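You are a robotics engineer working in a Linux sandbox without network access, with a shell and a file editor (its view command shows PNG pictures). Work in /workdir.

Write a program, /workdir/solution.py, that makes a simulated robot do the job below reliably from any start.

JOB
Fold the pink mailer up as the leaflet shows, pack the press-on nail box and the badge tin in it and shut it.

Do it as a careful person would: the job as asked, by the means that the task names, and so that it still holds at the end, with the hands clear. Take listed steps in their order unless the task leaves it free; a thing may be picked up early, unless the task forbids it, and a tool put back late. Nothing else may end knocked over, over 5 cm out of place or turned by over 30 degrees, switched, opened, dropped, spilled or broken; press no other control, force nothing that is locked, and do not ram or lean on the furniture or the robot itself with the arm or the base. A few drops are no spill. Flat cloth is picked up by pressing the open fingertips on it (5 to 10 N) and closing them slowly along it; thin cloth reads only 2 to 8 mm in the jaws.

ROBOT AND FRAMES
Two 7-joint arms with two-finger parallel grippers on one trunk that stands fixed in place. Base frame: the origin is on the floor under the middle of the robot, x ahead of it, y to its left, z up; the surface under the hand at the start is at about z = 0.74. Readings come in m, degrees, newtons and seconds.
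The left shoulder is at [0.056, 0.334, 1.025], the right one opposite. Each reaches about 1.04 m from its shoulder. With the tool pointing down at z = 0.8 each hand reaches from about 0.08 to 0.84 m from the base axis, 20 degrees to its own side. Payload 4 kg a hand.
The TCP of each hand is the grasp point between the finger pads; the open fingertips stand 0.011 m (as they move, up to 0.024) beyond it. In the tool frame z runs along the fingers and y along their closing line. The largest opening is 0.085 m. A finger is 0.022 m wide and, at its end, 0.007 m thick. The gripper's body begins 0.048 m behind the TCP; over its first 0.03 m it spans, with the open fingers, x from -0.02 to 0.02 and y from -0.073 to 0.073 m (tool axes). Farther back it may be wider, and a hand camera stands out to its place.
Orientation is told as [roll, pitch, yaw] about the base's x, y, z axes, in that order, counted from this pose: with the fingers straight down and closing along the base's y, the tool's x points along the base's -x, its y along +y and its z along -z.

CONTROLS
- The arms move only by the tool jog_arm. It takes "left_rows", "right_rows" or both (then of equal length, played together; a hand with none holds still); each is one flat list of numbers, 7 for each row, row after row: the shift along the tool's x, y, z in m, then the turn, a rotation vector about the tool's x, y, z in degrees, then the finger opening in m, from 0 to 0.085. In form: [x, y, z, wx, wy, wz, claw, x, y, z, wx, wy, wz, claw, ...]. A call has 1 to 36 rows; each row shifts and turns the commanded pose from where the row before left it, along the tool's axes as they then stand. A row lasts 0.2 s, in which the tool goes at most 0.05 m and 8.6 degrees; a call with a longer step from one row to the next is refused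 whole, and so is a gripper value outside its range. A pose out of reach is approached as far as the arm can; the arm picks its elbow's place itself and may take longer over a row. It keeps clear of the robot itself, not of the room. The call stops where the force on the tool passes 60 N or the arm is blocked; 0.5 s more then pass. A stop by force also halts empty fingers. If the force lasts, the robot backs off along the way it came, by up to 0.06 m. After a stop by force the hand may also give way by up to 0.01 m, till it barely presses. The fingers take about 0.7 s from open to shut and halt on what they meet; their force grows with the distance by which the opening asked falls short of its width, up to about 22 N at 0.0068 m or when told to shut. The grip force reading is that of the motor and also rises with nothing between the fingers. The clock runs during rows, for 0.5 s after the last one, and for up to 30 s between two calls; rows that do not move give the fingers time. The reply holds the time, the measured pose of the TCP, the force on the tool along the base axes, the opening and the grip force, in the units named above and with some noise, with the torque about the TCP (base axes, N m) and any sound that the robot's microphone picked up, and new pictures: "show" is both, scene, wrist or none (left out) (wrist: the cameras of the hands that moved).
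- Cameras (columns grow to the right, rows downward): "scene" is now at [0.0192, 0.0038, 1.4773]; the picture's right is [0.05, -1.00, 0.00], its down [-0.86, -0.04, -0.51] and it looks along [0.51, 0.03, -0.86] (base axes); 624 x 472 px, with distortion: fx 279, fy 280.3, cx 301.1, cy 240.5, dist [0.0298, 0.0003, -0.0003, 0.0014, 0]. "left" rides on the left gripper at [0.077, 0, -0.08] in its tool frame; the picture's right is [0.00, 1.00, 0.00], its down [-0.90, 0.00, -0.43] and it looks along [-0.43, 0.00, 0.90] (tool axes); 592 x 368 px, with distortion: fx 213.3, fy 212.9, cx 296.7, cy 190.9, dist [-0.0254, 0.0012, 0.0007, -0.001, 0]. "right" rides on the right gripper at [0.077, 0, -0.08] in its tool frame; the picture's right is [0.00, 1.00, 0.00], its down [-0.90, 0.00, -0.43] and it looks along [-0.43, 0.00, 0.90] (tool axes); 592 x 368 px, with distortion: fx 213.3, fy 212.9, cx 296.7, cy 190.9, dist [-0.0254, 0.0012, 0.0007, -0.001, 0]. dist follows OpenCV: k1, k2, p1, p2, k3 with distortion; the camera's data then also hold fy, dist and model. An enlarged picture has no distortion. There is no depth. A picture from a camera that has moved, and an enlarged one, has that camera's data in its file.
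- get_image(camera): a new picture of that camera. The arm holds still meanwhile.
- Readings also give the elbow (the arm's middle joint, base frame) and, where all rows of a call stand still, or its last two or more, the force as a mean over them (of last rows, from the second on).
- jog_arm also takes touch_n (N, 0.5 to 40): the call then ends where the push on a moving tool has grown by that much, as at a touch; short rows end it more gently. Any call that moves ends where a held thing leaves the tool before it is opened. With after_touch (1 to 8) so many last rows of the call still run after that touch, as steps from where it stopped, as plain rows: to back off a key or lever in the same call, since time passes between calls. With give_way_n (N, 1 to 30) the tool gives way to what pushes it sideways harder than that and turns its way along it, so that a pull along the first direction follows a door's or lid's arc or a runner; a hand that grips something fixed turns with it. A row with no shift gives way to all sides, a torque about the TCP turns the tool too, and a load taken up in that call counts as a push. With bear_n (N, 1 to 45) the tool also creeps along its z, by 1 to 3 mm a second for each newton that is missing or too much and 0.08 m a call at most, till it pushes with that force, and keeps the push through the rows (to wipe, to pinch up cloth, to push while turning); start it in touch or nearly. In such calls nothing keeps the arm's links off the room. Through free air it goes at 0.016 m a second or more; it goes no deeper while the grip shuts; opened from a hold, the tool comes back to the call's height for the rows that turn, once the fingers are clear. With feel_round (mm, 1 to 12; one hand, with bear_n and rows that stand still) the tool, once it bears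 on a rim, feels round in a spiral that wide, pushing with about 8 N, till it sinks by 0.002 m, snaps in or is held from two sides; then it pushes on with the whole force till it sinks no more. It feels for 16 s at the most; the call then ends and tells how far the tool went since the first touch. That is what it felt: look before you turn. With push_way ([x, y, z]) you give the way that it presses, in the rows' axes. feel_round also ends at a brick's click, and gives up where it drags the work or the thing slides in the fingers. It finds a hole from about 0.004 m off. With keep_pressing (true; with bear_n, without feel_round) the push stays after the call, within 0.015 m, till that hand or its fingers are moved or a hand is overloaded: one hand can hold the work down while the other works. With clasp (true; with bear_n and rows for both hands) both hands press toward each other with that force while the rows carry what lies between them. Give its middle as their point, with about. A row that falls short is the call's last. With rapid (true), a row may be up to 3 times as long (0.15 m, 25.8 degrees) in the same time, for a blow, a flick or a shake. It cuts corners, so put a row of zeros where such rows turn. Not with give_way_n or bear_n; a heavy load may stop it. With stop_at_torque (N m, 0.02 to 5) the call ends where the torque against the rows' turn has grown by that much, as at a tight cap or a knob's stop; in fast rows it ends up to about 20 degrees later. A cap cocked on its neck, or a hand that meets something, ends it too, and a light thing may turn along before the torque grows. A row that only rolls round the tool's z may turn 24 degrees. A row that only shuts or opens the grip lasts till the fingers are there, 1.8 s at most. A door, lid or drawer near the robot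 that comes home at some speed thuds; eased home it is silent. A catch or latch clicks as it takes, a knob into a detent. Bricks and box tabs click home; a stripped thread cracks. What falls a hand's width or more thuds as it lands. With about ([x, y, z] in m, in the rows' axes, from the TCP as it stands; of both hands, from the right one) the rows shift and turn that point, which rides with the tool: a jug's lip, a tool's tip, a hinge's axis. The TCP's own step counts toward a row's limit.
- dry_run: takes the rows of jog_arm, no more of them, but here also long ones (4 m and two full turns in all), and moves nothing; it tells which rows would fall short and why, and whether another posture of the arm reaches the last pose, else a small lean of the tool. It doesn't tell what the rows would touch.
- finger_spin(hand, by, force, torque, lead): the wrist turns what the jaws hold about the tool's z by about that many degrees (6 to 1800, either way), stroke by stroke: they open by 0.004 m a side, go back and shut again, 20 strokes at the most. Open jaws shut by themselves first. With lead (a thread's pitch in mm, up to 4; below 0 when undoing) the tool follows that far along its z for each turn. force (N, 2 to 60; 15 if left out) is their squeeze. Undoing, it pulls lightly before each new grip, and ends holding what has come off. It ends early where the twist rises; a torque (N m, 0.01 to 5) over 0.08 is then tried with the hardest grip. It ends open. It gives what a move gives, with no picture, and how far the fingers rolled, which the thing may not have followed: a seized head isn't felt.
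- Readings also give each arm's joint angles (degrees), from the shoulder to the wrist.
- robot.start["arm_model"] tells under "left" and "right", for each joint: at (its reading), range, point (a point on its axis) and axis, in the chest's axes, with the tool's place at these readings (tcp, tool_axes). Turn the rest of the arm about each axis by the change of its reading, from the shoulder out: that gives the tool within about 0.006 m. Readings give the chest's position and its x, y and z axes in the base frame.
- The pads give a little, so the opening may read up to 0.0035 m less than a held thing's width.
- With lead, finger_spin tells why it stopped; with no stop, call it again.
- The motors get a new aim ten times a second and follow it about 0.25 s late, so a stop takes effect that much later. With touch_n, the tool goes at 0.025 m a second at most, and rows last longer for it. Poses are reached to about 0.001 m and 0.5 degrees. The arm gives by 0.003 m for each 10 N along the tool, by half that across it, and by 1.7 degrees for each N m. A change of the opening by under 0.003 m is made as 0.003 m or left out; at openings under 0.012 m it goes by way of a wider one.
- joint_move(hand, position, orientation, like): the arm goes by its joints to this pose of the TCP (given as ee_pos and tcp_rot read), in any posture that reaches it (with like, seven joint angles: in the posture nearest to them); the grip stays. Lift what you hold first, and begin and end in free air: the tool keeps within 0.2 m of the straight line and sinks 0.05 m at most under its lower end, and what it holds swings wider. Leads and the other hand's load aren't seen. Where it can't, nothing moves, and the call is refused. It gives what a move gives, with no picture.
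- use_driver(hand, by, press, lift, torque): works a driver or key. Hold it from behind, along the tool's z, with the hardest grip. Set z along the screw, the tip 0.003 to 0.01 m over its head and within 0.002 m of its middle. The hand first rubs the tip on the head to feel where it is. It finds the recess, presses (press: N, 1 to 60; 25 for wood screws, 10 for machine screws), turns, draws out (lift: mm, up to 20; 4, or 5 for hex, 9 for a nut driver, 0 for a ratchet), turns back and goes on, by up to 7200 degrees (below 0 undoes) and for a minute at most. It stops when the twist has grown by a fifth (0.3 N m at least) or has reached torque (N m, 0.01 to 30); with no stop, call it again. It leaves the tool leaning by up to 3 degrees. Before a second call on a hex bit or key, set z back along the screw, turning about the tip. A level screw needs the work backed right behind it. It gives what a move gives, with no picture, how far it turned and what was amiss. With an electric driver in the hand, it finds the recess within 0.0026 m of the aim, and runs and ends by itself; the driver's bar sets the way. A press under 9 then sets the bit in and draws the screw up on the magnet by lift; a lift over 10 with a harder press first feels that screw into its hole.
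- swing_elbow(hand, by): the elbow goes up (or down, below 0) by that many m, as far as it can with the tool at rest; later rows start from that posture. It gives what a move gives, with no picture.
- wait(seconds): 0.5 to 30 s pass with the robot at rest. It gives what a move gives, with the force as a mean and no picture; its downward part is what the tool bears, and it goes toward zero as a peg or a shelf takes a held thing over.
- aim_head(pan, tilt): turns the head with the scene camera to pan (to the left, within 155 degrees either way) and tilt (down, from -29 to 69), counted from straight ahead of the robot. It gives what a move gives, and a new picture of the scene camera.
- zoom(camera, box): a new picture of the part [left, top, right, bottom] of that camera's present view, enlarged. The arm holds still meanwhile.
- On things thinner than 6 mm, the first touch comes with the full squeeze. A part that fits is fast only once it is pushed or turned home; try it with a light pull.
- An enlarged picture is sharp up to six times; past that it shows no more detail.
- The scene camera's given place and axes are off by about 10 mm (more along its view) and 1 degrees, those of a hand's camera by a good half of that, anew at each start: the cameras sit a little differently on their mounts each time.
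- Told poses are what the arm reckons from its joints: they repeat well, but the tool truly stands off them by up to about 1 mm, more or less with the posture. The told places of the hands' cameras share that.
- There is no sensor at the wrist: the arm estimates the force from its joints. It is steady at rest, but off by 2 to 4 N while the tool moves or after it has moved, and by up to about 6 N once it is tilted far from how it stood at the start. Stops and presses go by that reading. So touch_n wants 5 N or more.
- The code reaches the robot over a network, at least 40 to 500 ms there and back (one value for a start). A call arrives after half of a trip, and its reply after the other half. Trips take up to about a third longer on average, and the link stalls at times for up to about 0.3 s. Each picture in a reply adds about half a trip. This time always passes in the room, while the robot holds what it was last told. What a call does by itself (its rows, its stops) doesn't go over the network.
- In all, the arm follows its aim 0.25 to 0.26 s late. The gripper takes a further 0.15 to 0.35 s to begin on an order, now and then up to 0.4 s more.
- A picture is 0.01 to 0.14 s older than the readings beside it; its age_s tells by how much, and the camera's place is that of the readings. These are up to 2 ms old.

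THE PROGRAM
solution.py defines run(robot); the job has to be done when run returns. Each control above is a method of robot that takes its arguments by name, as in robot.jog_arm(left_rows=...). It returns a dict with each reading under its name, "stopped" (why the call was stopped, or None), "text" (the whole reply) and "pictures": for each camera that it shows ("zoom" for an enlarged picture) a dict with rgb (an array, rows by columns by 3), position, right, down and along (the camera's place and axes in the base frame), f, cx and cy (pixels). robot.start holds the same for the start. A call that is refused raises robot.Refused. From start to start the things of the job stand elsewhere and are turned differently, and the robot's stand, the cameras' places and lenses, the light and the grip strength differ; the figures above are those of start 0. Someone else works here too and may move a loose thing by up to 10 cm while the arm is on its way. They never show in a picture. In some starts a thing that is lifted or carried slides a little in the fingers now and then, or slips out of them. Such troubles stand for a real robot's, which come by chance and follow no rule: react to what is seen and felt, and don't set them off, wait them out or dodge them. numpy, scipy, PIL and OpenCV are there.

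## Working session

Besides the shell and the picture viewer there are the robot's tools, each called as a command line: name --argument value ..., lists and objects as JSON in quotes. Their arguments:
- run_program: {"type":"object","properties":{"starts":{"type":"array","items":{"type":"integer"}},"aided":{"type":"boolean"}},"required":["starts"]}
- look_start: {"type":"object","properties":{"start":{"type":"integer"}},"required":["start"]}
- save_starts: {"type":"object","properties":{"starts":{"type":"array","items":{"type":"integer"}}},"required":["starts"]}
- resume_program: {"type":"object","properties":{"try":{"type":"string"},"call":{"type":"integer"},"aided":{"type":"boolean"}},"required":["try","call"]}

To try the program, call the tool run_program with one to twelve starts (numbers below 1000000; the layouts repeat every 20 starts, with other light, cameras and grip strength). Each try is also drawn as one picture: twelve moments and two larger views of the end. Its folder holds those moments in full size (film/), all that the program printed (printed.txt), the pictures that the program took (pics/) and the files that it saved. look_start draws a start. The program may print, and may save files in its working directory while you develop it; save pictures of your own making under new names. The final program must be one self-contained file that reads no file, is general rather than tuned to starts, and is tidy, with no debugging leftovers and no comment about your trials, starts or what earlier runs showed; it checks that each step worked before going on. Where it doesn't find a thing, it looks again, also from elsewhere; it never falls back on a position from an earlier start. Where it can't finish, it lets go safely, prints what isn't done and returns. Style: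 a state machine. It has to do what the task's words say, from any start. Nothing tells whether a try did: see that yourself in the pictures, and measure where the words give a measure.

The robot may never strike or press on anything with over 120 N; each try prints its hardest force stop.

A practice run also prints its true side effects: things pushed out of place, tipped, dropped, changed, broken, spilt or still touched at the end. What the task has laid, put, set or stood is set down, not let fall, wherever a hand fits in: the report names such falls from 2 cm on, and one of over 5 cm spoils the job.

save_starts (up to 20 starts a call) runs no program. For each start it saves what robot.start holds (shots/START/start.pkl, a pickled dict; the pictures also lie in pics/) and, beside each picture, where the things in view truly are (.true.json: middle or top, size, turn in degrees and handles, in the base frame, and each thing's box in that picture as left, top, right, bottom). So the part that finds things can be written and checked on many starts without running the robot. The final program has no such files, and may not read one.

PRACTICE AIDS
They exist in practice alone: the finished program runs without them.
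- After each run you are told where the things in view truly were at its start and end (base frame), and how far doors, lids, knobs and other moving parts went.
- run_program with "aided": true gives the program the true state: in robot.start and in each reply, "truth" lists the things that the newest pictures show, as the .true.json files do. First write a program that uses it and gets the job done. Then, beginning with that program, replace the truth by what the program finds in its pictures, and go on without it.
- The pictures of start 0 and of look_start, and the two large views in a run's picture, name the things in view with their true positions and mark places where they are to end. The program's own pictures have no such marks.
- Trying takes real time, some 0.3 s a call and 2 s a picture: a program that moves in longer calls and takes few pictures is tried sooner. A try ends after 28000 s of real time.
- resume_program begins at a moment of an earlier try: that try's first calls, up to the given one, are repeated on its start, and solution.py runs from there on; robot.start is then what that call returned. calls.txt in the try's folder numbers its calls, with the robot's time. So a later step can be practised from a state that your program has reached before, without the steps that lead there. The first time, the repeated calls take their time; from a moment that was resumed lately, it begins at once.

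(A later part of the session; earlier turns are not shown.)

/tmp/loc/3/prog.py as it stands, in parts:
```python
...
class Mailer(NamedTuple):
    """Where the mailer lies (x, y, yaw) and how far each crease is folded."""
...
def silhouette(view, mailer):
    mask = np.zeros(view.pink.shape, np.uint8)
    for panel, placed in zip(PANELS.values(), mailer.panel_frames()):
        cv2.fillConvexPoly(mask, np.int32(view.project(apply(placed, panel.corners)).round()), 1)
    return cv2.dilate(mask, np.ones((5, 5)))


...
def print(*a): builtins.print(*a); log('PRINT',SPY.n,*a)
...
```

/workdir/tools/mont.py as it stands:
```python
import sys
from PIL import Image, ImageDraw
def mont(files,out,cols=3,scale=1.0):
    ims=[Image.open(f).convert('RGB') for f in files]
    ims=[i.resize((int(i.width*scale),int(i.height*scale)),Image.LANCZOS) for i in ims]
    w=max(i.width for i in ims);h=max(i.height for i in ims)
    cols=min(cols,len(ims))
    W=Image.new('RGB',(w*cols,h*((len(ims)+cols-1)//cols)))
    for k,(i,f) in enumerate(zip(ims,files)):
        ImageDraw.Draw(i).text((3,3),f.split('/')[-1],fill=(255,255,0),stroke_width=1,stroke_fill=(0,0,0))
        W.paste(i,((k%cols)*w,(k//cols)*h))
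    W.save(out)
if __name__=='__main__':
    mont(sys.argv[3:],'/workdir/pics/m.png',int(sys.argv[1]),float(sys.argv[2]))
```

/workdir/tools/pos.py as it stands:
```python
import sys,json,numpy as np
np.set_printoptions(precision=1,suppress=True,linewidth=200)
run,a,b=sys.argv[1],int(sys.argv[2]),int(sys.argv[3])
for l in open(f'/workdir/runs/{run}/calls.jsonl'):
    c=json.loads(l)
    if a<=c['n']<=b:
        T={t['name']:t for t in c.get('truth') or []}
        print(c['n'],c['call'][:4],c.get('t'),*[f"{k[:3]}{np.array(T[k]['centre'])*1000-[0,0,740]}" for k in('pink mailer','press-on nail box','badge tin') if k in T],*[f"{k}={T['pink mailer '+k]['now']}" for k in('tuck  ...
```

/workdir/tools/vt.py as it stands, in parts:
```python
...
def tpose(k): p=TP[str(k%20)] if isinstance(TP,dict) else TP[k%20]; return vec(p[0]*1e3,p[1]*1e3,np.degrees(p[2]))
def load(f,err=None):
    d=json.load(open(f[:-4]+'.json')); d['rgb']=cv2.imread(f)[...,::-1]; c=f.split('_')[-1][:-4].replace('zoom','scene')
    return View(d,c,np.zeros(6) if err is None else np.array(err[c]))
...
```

View /workdir/pics/m.png

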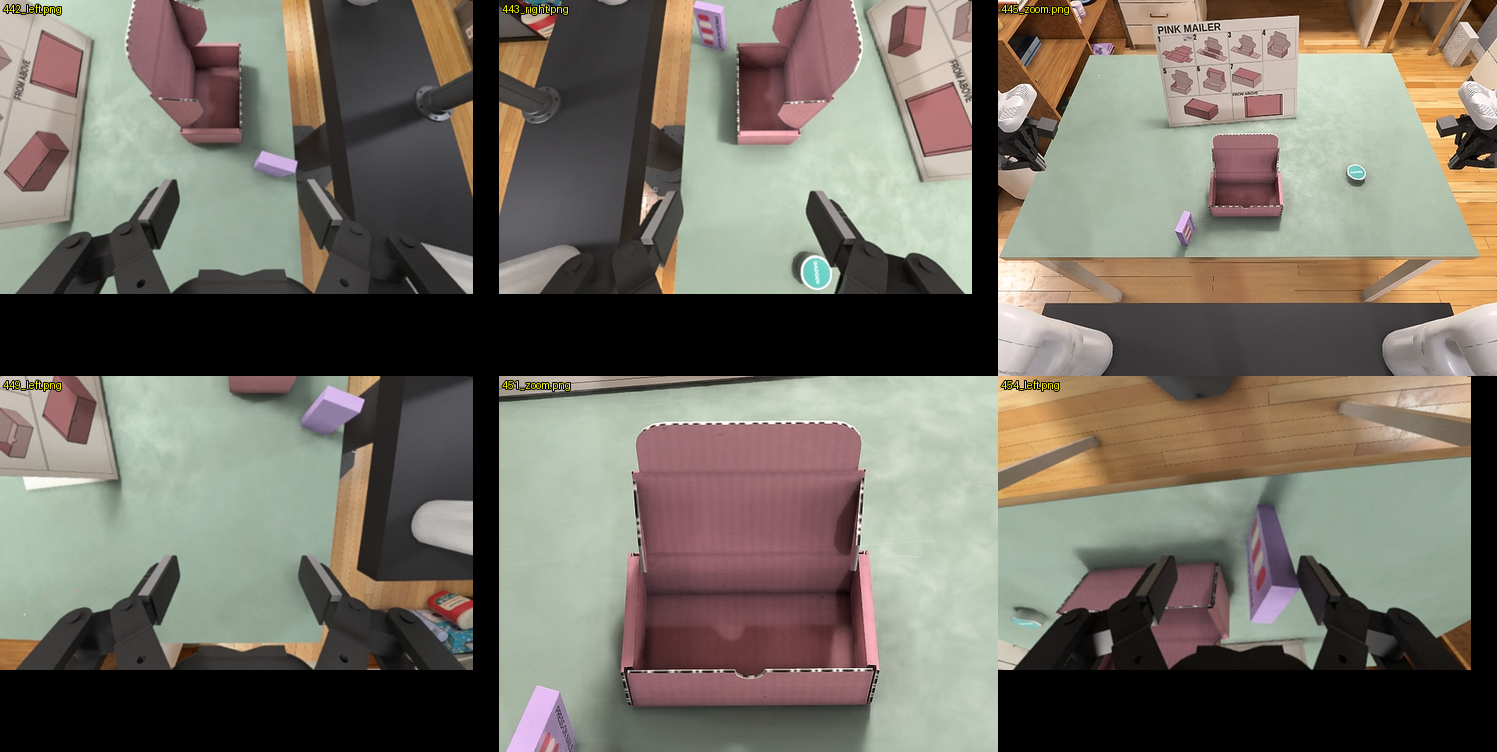

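```bash
cd /workdir && cat > tools/slide.py <<'E'
import json,glob,sys,numpy as np
from scipy.spatial.transform import Rotation as R
np.set_printoptions(precision=0,suppress=True)
for d in sorted(sum([glob.glob(f'/workdir/runs/{r}_*') for r in sys.argv[1:]],[])):
    out=[];prev={};ref={}
    try: f=open(d+'/calls.jsonl')
    except: continue
    for l in f:
        r=json.loads(l)
        for s in('left','right'):
            o=r.get(s+'_opening')
            if o is None: continue
            Rm=R.from_euler('xyz',r[s+'_tcp_rot'],degrees=True).as_matrix(); p=np.array(r[s+'_ee_pos'])
            its=[t for t in r.get('truth') or [] if t['name'] in('badge tin','press-on nail box') and np.linalg.norm(np.array(t['centre'])-p)<0.06]
            if not 0.0515<o<0.058: ref.pop(s,None)
            elif its:
                rel=Rm.T@(np.array(its[0]['centre'])-p)*1000
                if prev.get(s,0)>0.08: ref[s]=rel
                elif s in ref and np.linalg.norm(rel-ref[s])>2.2:
                    out.append(f"{r['n']}{its[0]['name'][0]} {rel-ref[s]} z{(p[2]-.74)*1000:.0f} t{its[0]['tilt']}"); ref[s]=rel
            prev[s]=o
    if out: print(d.split('/')[-1],' | '.join(out))
E
python tools/slide.py 030 033 034 044 046 048; grep -l "left the tool" runs/03*/printed.txt
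```

```text
034_start16 368p [-2. -0.  0.] z43 t0
034_start2 328b [ -4.  -0. -14.] z40 t0
044_start10 347p [ 0.  0. -3.] z103 t10
044_start11 341b [ -5.   0. -17.] z43 t0
044_start3 373p [-2.  2.  0.] z36 t10
046_start106 287p [-1.  0. -4.] z43 t1 | 307b [-1. -0. -4.] z103 t10
048_start203 374p [-0.  2. -1.] z35 t10
runs/033_start9/printed.txt
runs/034_start2/printed.txt
```

```bash
cd /workdir && python tools/pos.py 044_start11 339 343;  python tools/pos.py 034_start2 326 330; grep -B1 -A3 "PRINT.*left the tool" runs/033_start9/log.txt | cut -c1-200 | head; python tools/pos.py 046_start113 305 308; python tools/pos.py 046_start115 292 295
```

```text
339 jog_ 709.9 pin[479.   3.   1.] pre[484.  38.  12.] bad[ 622. -370.    9.] lid=-1.3 [-0.1, 1.5, -1.5] [1.4, -1.4, 0.8]
340 jog_ 711.8 pin[479.   3.   1.] pre[484.  38.  12.] bad[ 621. -370.   12.] lid=-1.3 [-0.1, 1.6, -1.3] [0.7, -0.2, -1.0]
341 jog_ 712.6 pin[479.   3.   1.] pre[484.  38.  12.] bad[ 621. -369.    9.] tuck flap=1.3 lid=-1.3 [-0.3, 1.6, -1.4] [1.8, -0.7, -1.6]
342 jog_ 713.5 pin[479.   3.   1.] pre[484.  38.  12.] bad[ 621. -369.    9.] tuck flap=1.3 lid=-1.3 [-0.1, 1.5, -1.3] [1.8, -0.6, -1.5]
343 jog_ 716.6 pin[479.   3.   1.] pre[484.  38.  12.] bad[ 621. -369.    9.] tuck flap=1.3 lid=-1.3 [-0.2, 1.4, -1.4] [1.4, -0.6, -0.7]
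326 jog_ 758.0 pin[437.  -1.   1.] pre[442.  35.  12.] bad[ 501. -319.    9.] tuck flap=1.3 lid=-1.3 [0.7, 1.2, -2.2] [-0.4, -0.2, 0.3]
327 jog_ 760.1 pin[437.  -1.   1.] pre[442.  35.  12.] bad[ 500. -320.   12.] tuck flap=1.3 lid=-1.3 [0.8, 1.2, -2.1] [0.3, 0.9, -1.6]
328 jog_ 761.0 pin[437.  -1.   1.] pre[442.  35.  12.] bad[ 500. -320.    9.] tuck flap=1.3 lid=-1.3 [0.9, 1.2, -2.1] [1.1, -0.5, -1.6]
329 jog_ 762.1 pin[437.  -1.   1.] pre[442.  35.  12.] bad[ 500. -320.    9.] tuck flap=1.3 lid=-1.3 [0.9, 1.3, -2.2] [-0.3, 1.6, -1.0]
330 jog_ 765.4 pin[437.  -1.   1.] pre[442.  35.  12.] bad[ 500. -320.    9.] tuck flap=1.3 lid=-1.3 [0.9, 1.2, -2.1] [0.6, 0.4, -0.7]
   !! 371 751.1 jog_arm stopped in row 16 (left hand): the held thing left the tool; the commanded pose is now the measured one []
PRINT 371 PACK: stopped in row 16 (left hand): the held thing left the tool; the commanded pose is now the measured one
  look 374 755.5 [443.5   2.  -89.2] err [1.5 0.  0.2] FW=89 BW=87 L=1 TF=4 ag 0.90 0.94 lag[-0.1  1.   0.1] o54.0
375 PACK [array([405.7, 285. ,  45. ]), array([ 480.1, -316.1,    0. ])]
  look 391 782.4 [443.5   2.  -89.2] err [ 1.5 -0.   0.1] FW=89 BW=87 L=1 ag 0.91 0.91 lag[ 0.3  0.  -0.4] o54.0
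305 jog_ 731.3 pin[432.  -1.   1.] pre[493. 345.  13.] bad[ 533. -424.    9.] tuck flap=1.3 lid=-1.4 [-1.0, -0.3, -1.5] [-0.5, 0.3, -0.7]
306 jog_ 733.2 pin[432.  -1.   1.] pre[493. 344.  27.] bad[ 533. -424.    9.] tuck flap=1.3 lid=-1.4 [-0.6, 0.9, -0.8] [-0.4, 0.2, -0.6]
307 jog_ 737.0 pin[432.  -1.   1.] pre[391. 209.   9.] bad[ 533. -424.    9.] tuck flap=1.3 lid=-1.4 [0.2, -0.4, -0.7] [-1.2, 0.2, -1.1]
308 jog_ 740.8 pin[432.  -1.   1.] pre[391. 209.   9.] bad[ 533. -424.    9.] tuck flap=1.3 lid=-1.4 [0.7, 0.0, 0.6] [-1.0, 0.1, -1.2]
292 jog_ 595.4 pin[431.   1.   1.] pre[576. 317.  12.] bad[ 549. -309.    9.] tuck flap=1.3 lid=-1.4 [-2.0, -1.0, 1.6] [-0.1, 0.2, 0.7]
293 jog_ 596.2 pin[431.   1.   1.] pre[575. 317.  27.] bad[ 549. -309.    9.] tuck flap=1.3 lid=-1.4 [-1.2, -1.7, -0.5] [-0.1, 0.5, 0.9]
294 jog_ 598.1 pin[431.   1.   1.] pre[444. 235.   9.] bad[ 549. -309.    9.] tuck flap=1.3 lid=-1.4 [1.2, -0.2, -1.0] [0.0, 0.4, 0.9]
295 jog_ 600.8 pin[431.   1.   1.] pre[444. 235.   9.] bad[ 549. -309.    9.] tuck flap=1.3 lid=-1.4 [-0.3, 0.3, -0.6] [0.0, 0.1, 0.6]
```

save_starts --starts '[300,301,302,303,304,305,306,307,308,309,310,311,312,313,314,315,316,317,318,319]'

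```text
shots/300: start.pkl, pics/000_scene.true.json, pics/000_right.true.json, pics/000_left.true.json
shots/301: start.pkl, pics/000_scene.true.json, pics/000_right.true.json, pics/000_left.true.json
shots/302: start.pkl, pics/000_scene.true.json, pics/000_right.true.json, pics/000_left.true.json
shots/303: start.pkl, pics/000_scene.true.json, pics/000_right.true.json, pics/000_left.true.json
shots/304: start.pkl, pics/000_scene.true.json, pics/000_right.true.json, pics/000_left.true.json
shots/305: start.pkl, pics/000_scene.true.json, pics/000_right.true.json, pics/000_left.true.json
shots/306: start.pkl, pics/000_scene.true.json, pics/000_right.true.json, pics/000_left.true.json
shots/307: start.pkl, pics/000_scene.true.json, pics/000_right.true.json, pics/000_left.true.json
shots/308: start.pkl, pics/000_scene.true.json, pics/000_right.true.json, pics/000_left.true.json
shots/309: start.pkl, pics/000_scene.true.json, pics/000_right.true.json, pics/000_left.true.json
shots/310: start.pkl, pics/000_scene.true.json, pics/000_right.true.json, pics/000_left.true.json
shots/311: start.pkl, pics/000_scene.true.json, pics/000_right.true.json, pics/000_left.true.json
shots/312: start.pkl, pics/000_scene.true.json, pics/000_right.true.json, pics/000_left.true.json
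shots/313: start.pkl, pics/000_scene.true.json, pics/000_right.true.json, pics/000_left.true.json
shots/314: start.pkl, pics/000_scene.true.json, pics/000_right.true.json, pics/000_left.true.json
shots/315: start.pkl, pics/000_scene.true.json, pics/000_right.true.json, pics/000_left.true.json
shots/316: start.pkl, pics/000_scene.true.json, pics/000_right.true.json, pics/000_left.true.json
shots/317: start.pkl, pics/000_scene.true.json, pics/000_right.true.json, pics/000_left.true.json
shots/318: start.pkl, pics/000_scene.true.json, pics/000_right.true.json, pics/000_left.true.json
shots/319: start.pkl, pics/000_scene.true.json, pics/000_right.true.json, pics/000_left.true.json
```

save_starts --starts '[320,321,322,323,324,325,326,327,328,329,330,331,332,333,334,335,336,337,338,339]'

```text
shots/320: start.pkl, pics/000_scene.true.json, pics/000_right.true.json, pics/000_left.true.json
shots/321: start.pkl, pics/000_scene.true.json, pics/000_right.true.json, pics/000_left.true.json
shots/322: start.pkl, pics/000_scene.true.json, pics/000_right.true.json, pics/000_left.true.json
shots/323: start.pkl, pics/000_scene.true.json, pics/000_right.true.json, pics/000_left.true.json
shots/324: start.pkl, pics/000_scene.true.json, pics/000_right.true.json, pics/000_left.true.json
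shots/325: start.pkl, pics/000_scene.true.json, pics/000_right.true.json, pics/000_left.true.json
shots/326: start.pkl, pics/000_scene.true.json, pics/000_right.true.json, pics/000_left.true.json
shots/327: start.pkl, pics/000_scene.true.json, pics/000_right.true.json, pics/000_left.true.json
shots/328: start.pkl, pics/000_scene.true.json, pics/000_right.true.json, pics/000_left.true.json
shots/329: start.pkl, pics/000_scene.true.json, pics/000_right.true.json, pics/000_left.true.json
shots/330: start.pkl, pics/000_scene.true.json, pics/000_right.true.json, pics/000_left.true.json
shots/331: start.pkl, pics/000_scene.true.json, pics/000_right.true.json, pics/000_left.true.json
shots/332: start.pkl, pics/000_scene.true.json, pics/000_right.true.json, pics/000_left.true.json
shots/333: start.pkl, pics/000_scene.true.json, pics/000_right.true.json, pics/000_left.true.json
shots/334: start.pkl, pics/000_scene.true.json, pics/000_right.true.json, pics/000_left.true.json
shots/335: start.pkl, pics/000_scene.true.json, pics/000_right.true.json, pics/000_left.true.json
shots/336: start.pkl, pics/000_scene.true.json, pics/000_right.true.json, pics/000_left.true.json
shots/337: start.pkl, pics/000_scene.true.json, pics/000_right.true.json, pics/000_left.true.json
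shots/338: start.pkl, pics/000_scene.true.json, pics/000_right.true.json, pics/000_left.true.json
shots/339: start.pkl, pics/000_scene.true.json, pics/000_right.true.json, pics/000_left.true.json
```

```bash
cd /workdir && ls shots/3 shots/3/pics; cat tools/vt.py | head -30
```

```text
shots/3:
pics
start.pkl

shots/3/pics:
000_left.json
000_left.png
000_left.true.json
000_right.json
000_right.png
000_right.true.json
000_scene.json
000_scene.png
000_scene.true.json
import sys,glob,json,time,pickle,os
os.environ['OMP_NUM_THREADS']='1'; os.environ['OPENBLAS_NUM_THREADS']='1'
exec(''.join(open(f).read() for f in sorted(glob.glob('/workdir/src/*.py'))))
np.set_printoptions(precision=1,suppress=True,linewidth=200)
TP=json.load(open('/workdir/tools/true_poses.json'))
def tpose(k): p=TP[str(k%20)] if isinstance(TP,dict) else TP[k%20]; return vec(p[0]*1e3,p[1]*1e3,np.degrees(p[2]))
def load(f,err=None):
    d=json.load(open(f[:-4]+'.json')); d['rgb']=cv2.imread(f)[...,::-1]; c=f.split('_')[-1][:-4].replace('zoom','scene')
    return View(d,c,np.zeros(6) if err is None else np.array(err[c]))
def pics(run): return [f for f in sorted(glob.glob(f'/workdir/runs/{run}/pics/*.png'),key=lambda f:int(f.split('/')[-1].split('_')[0])) if '/000_' not in f]
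def overlay(v,m,k=1.5,reach=2):
    r=Rim(v,m,reach); im=cv2.resize(v.rgb[...,::-1].astype(np.uint8),None,fx=k,fy=k,interpolation=cv2.INTER_CUBIC)
    for p,ok in zip(v.project(m.points(r.flat,r.panels)),r.found): cv2.circle(im,tuple(np.int32(((p+.5)*k-.5)*8)),10,(255,0,0) if ok else (0,255,255),-1,16,3)
    return im
def sheet(ims,cols=2):
    h=max(i.shape[0] for i in ims); w=max(i.shape[1] for i in ims); ims=[np.pad(i,((0,h-i.shape[0]),(0,w-i.shape[1]),(0,0))) for i in ims]
    ims+=[ims[0]*0]*(-len(ims)%cols); cv2.imwrite('/workdir/pics/m.png',np.vstack([np.hstack(ims[i:i+cols]) for i in range(0,len(ims),cols)]))
def looks(run):
    out=[]; f=open(f'/workdir/runs/{run}/looks.pkl','rb')
    while True:
        try: out.append(pickle.load(f))
        except EOFError: return out
def callpics(run):
    C=[json.loads(l) for l in open(f'/workdir/runs/{run}/calls.jsonl')]
    return {c['n']:(p,{t['name'].replace('pink mailer ','').replace('lid wing','wing'):t.get('now',t) for t in c.get('truth') or []}) for c,p in zip([c for c in C if c['call'] in('zoom','get_image','aim_head')],pics(run))}
```

```bash
cd /workdir && cat > tools/light.py <<'E'
exec(open('/workdir/tools/vt.py').read())
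rows=[]
dirs=[(int(d.split('/')[-1]),d,0) for d in glob.glob('/workdir/shots/*')]+[(int(d.split('start')[-1]),d,1) for d in glob.glob('/workdir/runs/04[468]_*')]
for k,d,ran in dirs:
    m=Mailer(tpose(k),{})
    for cam in('scene','left','right'):
        f=f'{d}/pics/000_{cam}.png'
        if not os.path.exists(f): continue
        v=load(f); s=silhouette(v,m); ins=cv2.erode(s,np.ones((15,15)))>0; out=(cv2.dilate(s,np.ones((31,31)))>0)&~(cv2.dilate(s,np.ones((13,13)))>0)
        br=v.smooth.max(2)>70; ins&=br&(v.pink>3); out&=br&(v.pink<0)
        if ins.sum()<300 or out.sum()<300: continue
        hp=v.rgb-cv2.GaussianBlur(v.rgb,(0,0),2)
        rows.append((k,cam,ran,np.median(v.pink[ins]),np.median(v.pink[out]),np.median(v.smooth[ins],0),np.median(v.smooth[out],0),np.median(np.abs(hp[out]))))
print(len(rows))
def show(key,t):
    print(t)
    for r in sorted(rows,key=key)[:7]: print('  ',r[0],r[1],'RAN' if r[2] else '','%.0f %.0f'%r[3:5],r[5].round(),r[6].round(),'%.1f'%r[7])
show(lambda r:r[3],'least pink'); show(lambda r:-r[4],'least green'); show(lambda r:r[6][1],'darkest'); show(lambda r:-r[7],'noisiest')
E
python tools/light.py
```

```text
316
least pink
   315 left  37 -51 [254. 217. 217.] [195. 218. 190.] 1.7
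   3 scene  39 -48 [254. 234. 254.] [187. 228. 221.] 1.8
   3 scene RAN 39 -48 [254. 234. 254.] [187. 228. 221.] 1.8
   302 right  40 -46 [254. 209. 204.] [190. 206. 174.] 1.7
   327 scene  43 -44 [254. 216. 220.] [199. 218. 194.] 1.8
   311 left  43 -48 [254. 211. 211.] [186. 208. 180.] 1.0
   334 left  43 -42 [254. 214. 217.] [190. 209. 184.] 1.3
least green
   218 scene RAN 76 -23 [223. 161. 175.] [151. 166. 156.] 1.0
   332 left  62 -24 [191. 137. 146.] [123. 136. 126.] 1.4
   326 left  82 -24 [244. 163. 163.] [159. 162. 141.] 0.5
   331 right  66 -24 [199. 145. 156.] [127. 143. 133.] 1.3
   321 left  66 -25 [199. 147. 161.] [127. 145. 138.] 1.1
   331 left  66 -25 [202. 146. 155.] [131. 144. 130.] 0.7
   218 right RAN 80 -25 [241. 172. 183.] [164. 176. 163.] 1.1
darkest
   15 right  50 -27 [164. 122. 131.] [104. 123. 113.] 1.1
   30 right  50 -25 [168. 125. 132.] [108. 123. 113.] 1.5
   207 left RAN 52 -28 [166. 123. 132.] [107. 126. 115.] 1.1
   207 right RAN 52 -28 [167. 122. 128.] [110. 127. 115.] 0.6
   10 left  49 -29 [172. 129. 135.] [111. 129. 116.] 1.6
   10 left RAN 49 -29 [172. 129. 135.] [111. 129. 116.] 1.6
   15 scene  61 -27 [190. 135. 140.] [118. 130. 114.] 1.9
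noisiest
   320 scene  72 -28 [227. 164. 173.] [153. 165. 151.] 2.4
   305 scene  62 -35 [239. 169. 162.] [165. 170. 142.] 2.3
   315 scene  58 -45 [237. 187. 195.] [160. 187. 170.] 2.2
   211 scene RAN 48 -43 [227. 177. 176.] [156. 175. 151.] 2.2
   106 scene RAN 62 -36 [246. 190. 197.] [167. 185. 167.] 2.2
   115 scene RAN 64 -37 [233. 173. 177.] [153. 170. 151.] 2.2
   101 scene RAN 54 -38 [220. 176. 186.] [144. 169. 155.] 2.2
```

```bash
cd /workdir && cat > /tmp/l2.py <<'E'
exec(open('/workdir/tools/vt.py').read())
rows=[]
dirs=[(int(d.split('/')[-1]),d,0) for d in glob.glob('/workdir/shots/*')]+[(int(d.split('start')[-1]),d,1) for d in glob.glob('/workdir/runs/04[68]_*')]
for k,d,ran in dirs:
    m=Mailer(tpose(k),{})
    for cam in('scene','left','right'):
        f=f'{d}/pics/000_{cam}.png'
        v=load(f); s=silhouette(v,m); ins=(cv2.erode(s,np.ones((7,7)))>0)&(v.smooth.max(2)>90)
        if ins.sum()<100: continue
        c=np.median(v.smooth[ins],0); rows.append((c[1],k,cam,ran,c,np.median(v.pink[ins]),f))
rows.sort(key=lambda r:-r[0])
for r in rows[:14]: print(r[1:6])
open('/tmp/fl','w').write(' '.join(r[6] for r in rows[:6]))
E
python /tmp/l2.py; python tools/mont.py 3 0.7 $(cat /tmp/fl)
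```

```text
(34, 'scene', 0, array([254.6, 254.7, 254.6], dtype=float32), np.float32(-0.022125244))
(3, 'scene', 0, array([254.3, 232.4, 253. ], dtype=float32), np.float32(37.90322))
(315, 'left', 0, array([254.1, 216.6, 216.5], dtype=float32), np.float32(37.327377))
(210, 'left', 1, array([254.5, 215.9, 224.3], dtype=float32), np.float32(46.851234))
(327, 'scene', 0, array([254.2, 215.8, 219.3], dtype=float32), np.float32(42.101013))
(334, 'left', 0, array([254.3, 213.3, 216.1], dtype=float32), np.float32(43.357124))
(311, 'left', 0, array([254.4, 211. , 211. ], dtype=float32), np.float32(42.69246))
(210, 'right', 1, array([254.5, 208.8, 214.5], dtype=float32), np.float32(50.740913))
(302, 'right', 0, array([254.1, 208.5, 203.2], dtype=float32), np.float32(39.940224))
(337, 'right', 0, array([254.6, 208. , 213. ], dtype=float32), np.float32(51.174065))
(116, 'left', 1, array([254.5, 206.3, 221.1], dtype=float32), np.float32(62.005814))
(313, 'scene', 0, array([254.4, 205.9, 211.8], dtype=float32), np.float32(53.40956))
(106, 'left', 1, array([254.4, 204. , 211.4], dtype=float32), np.float32(56.33992))
(11, 'left', 0, array([254.3, 203.9, 220. ], dtype=float32), np.float32(65.24173))
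```

View /workdir/pics/m.png

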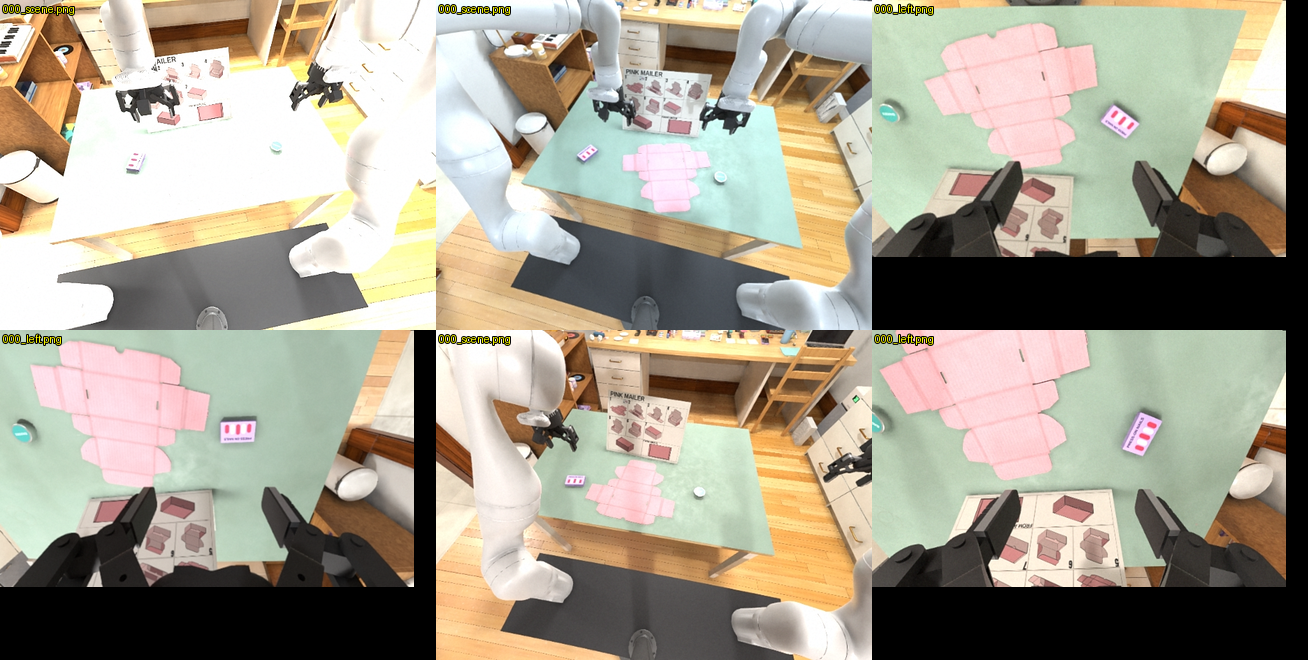

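```bash
cd /workdir && diff -r src bak/src_048 && echo same; cat src/*.py > solution.py && wc solution.py && python -c "import ast;ast.parse(open('solution.py').read())" && grep -n -i -E "truth|open\(|pickle|imwrite|start [0-9]|trial|debug" solution.py | head -20
```

```text
same
 1428  7824 67878 solution.py
```

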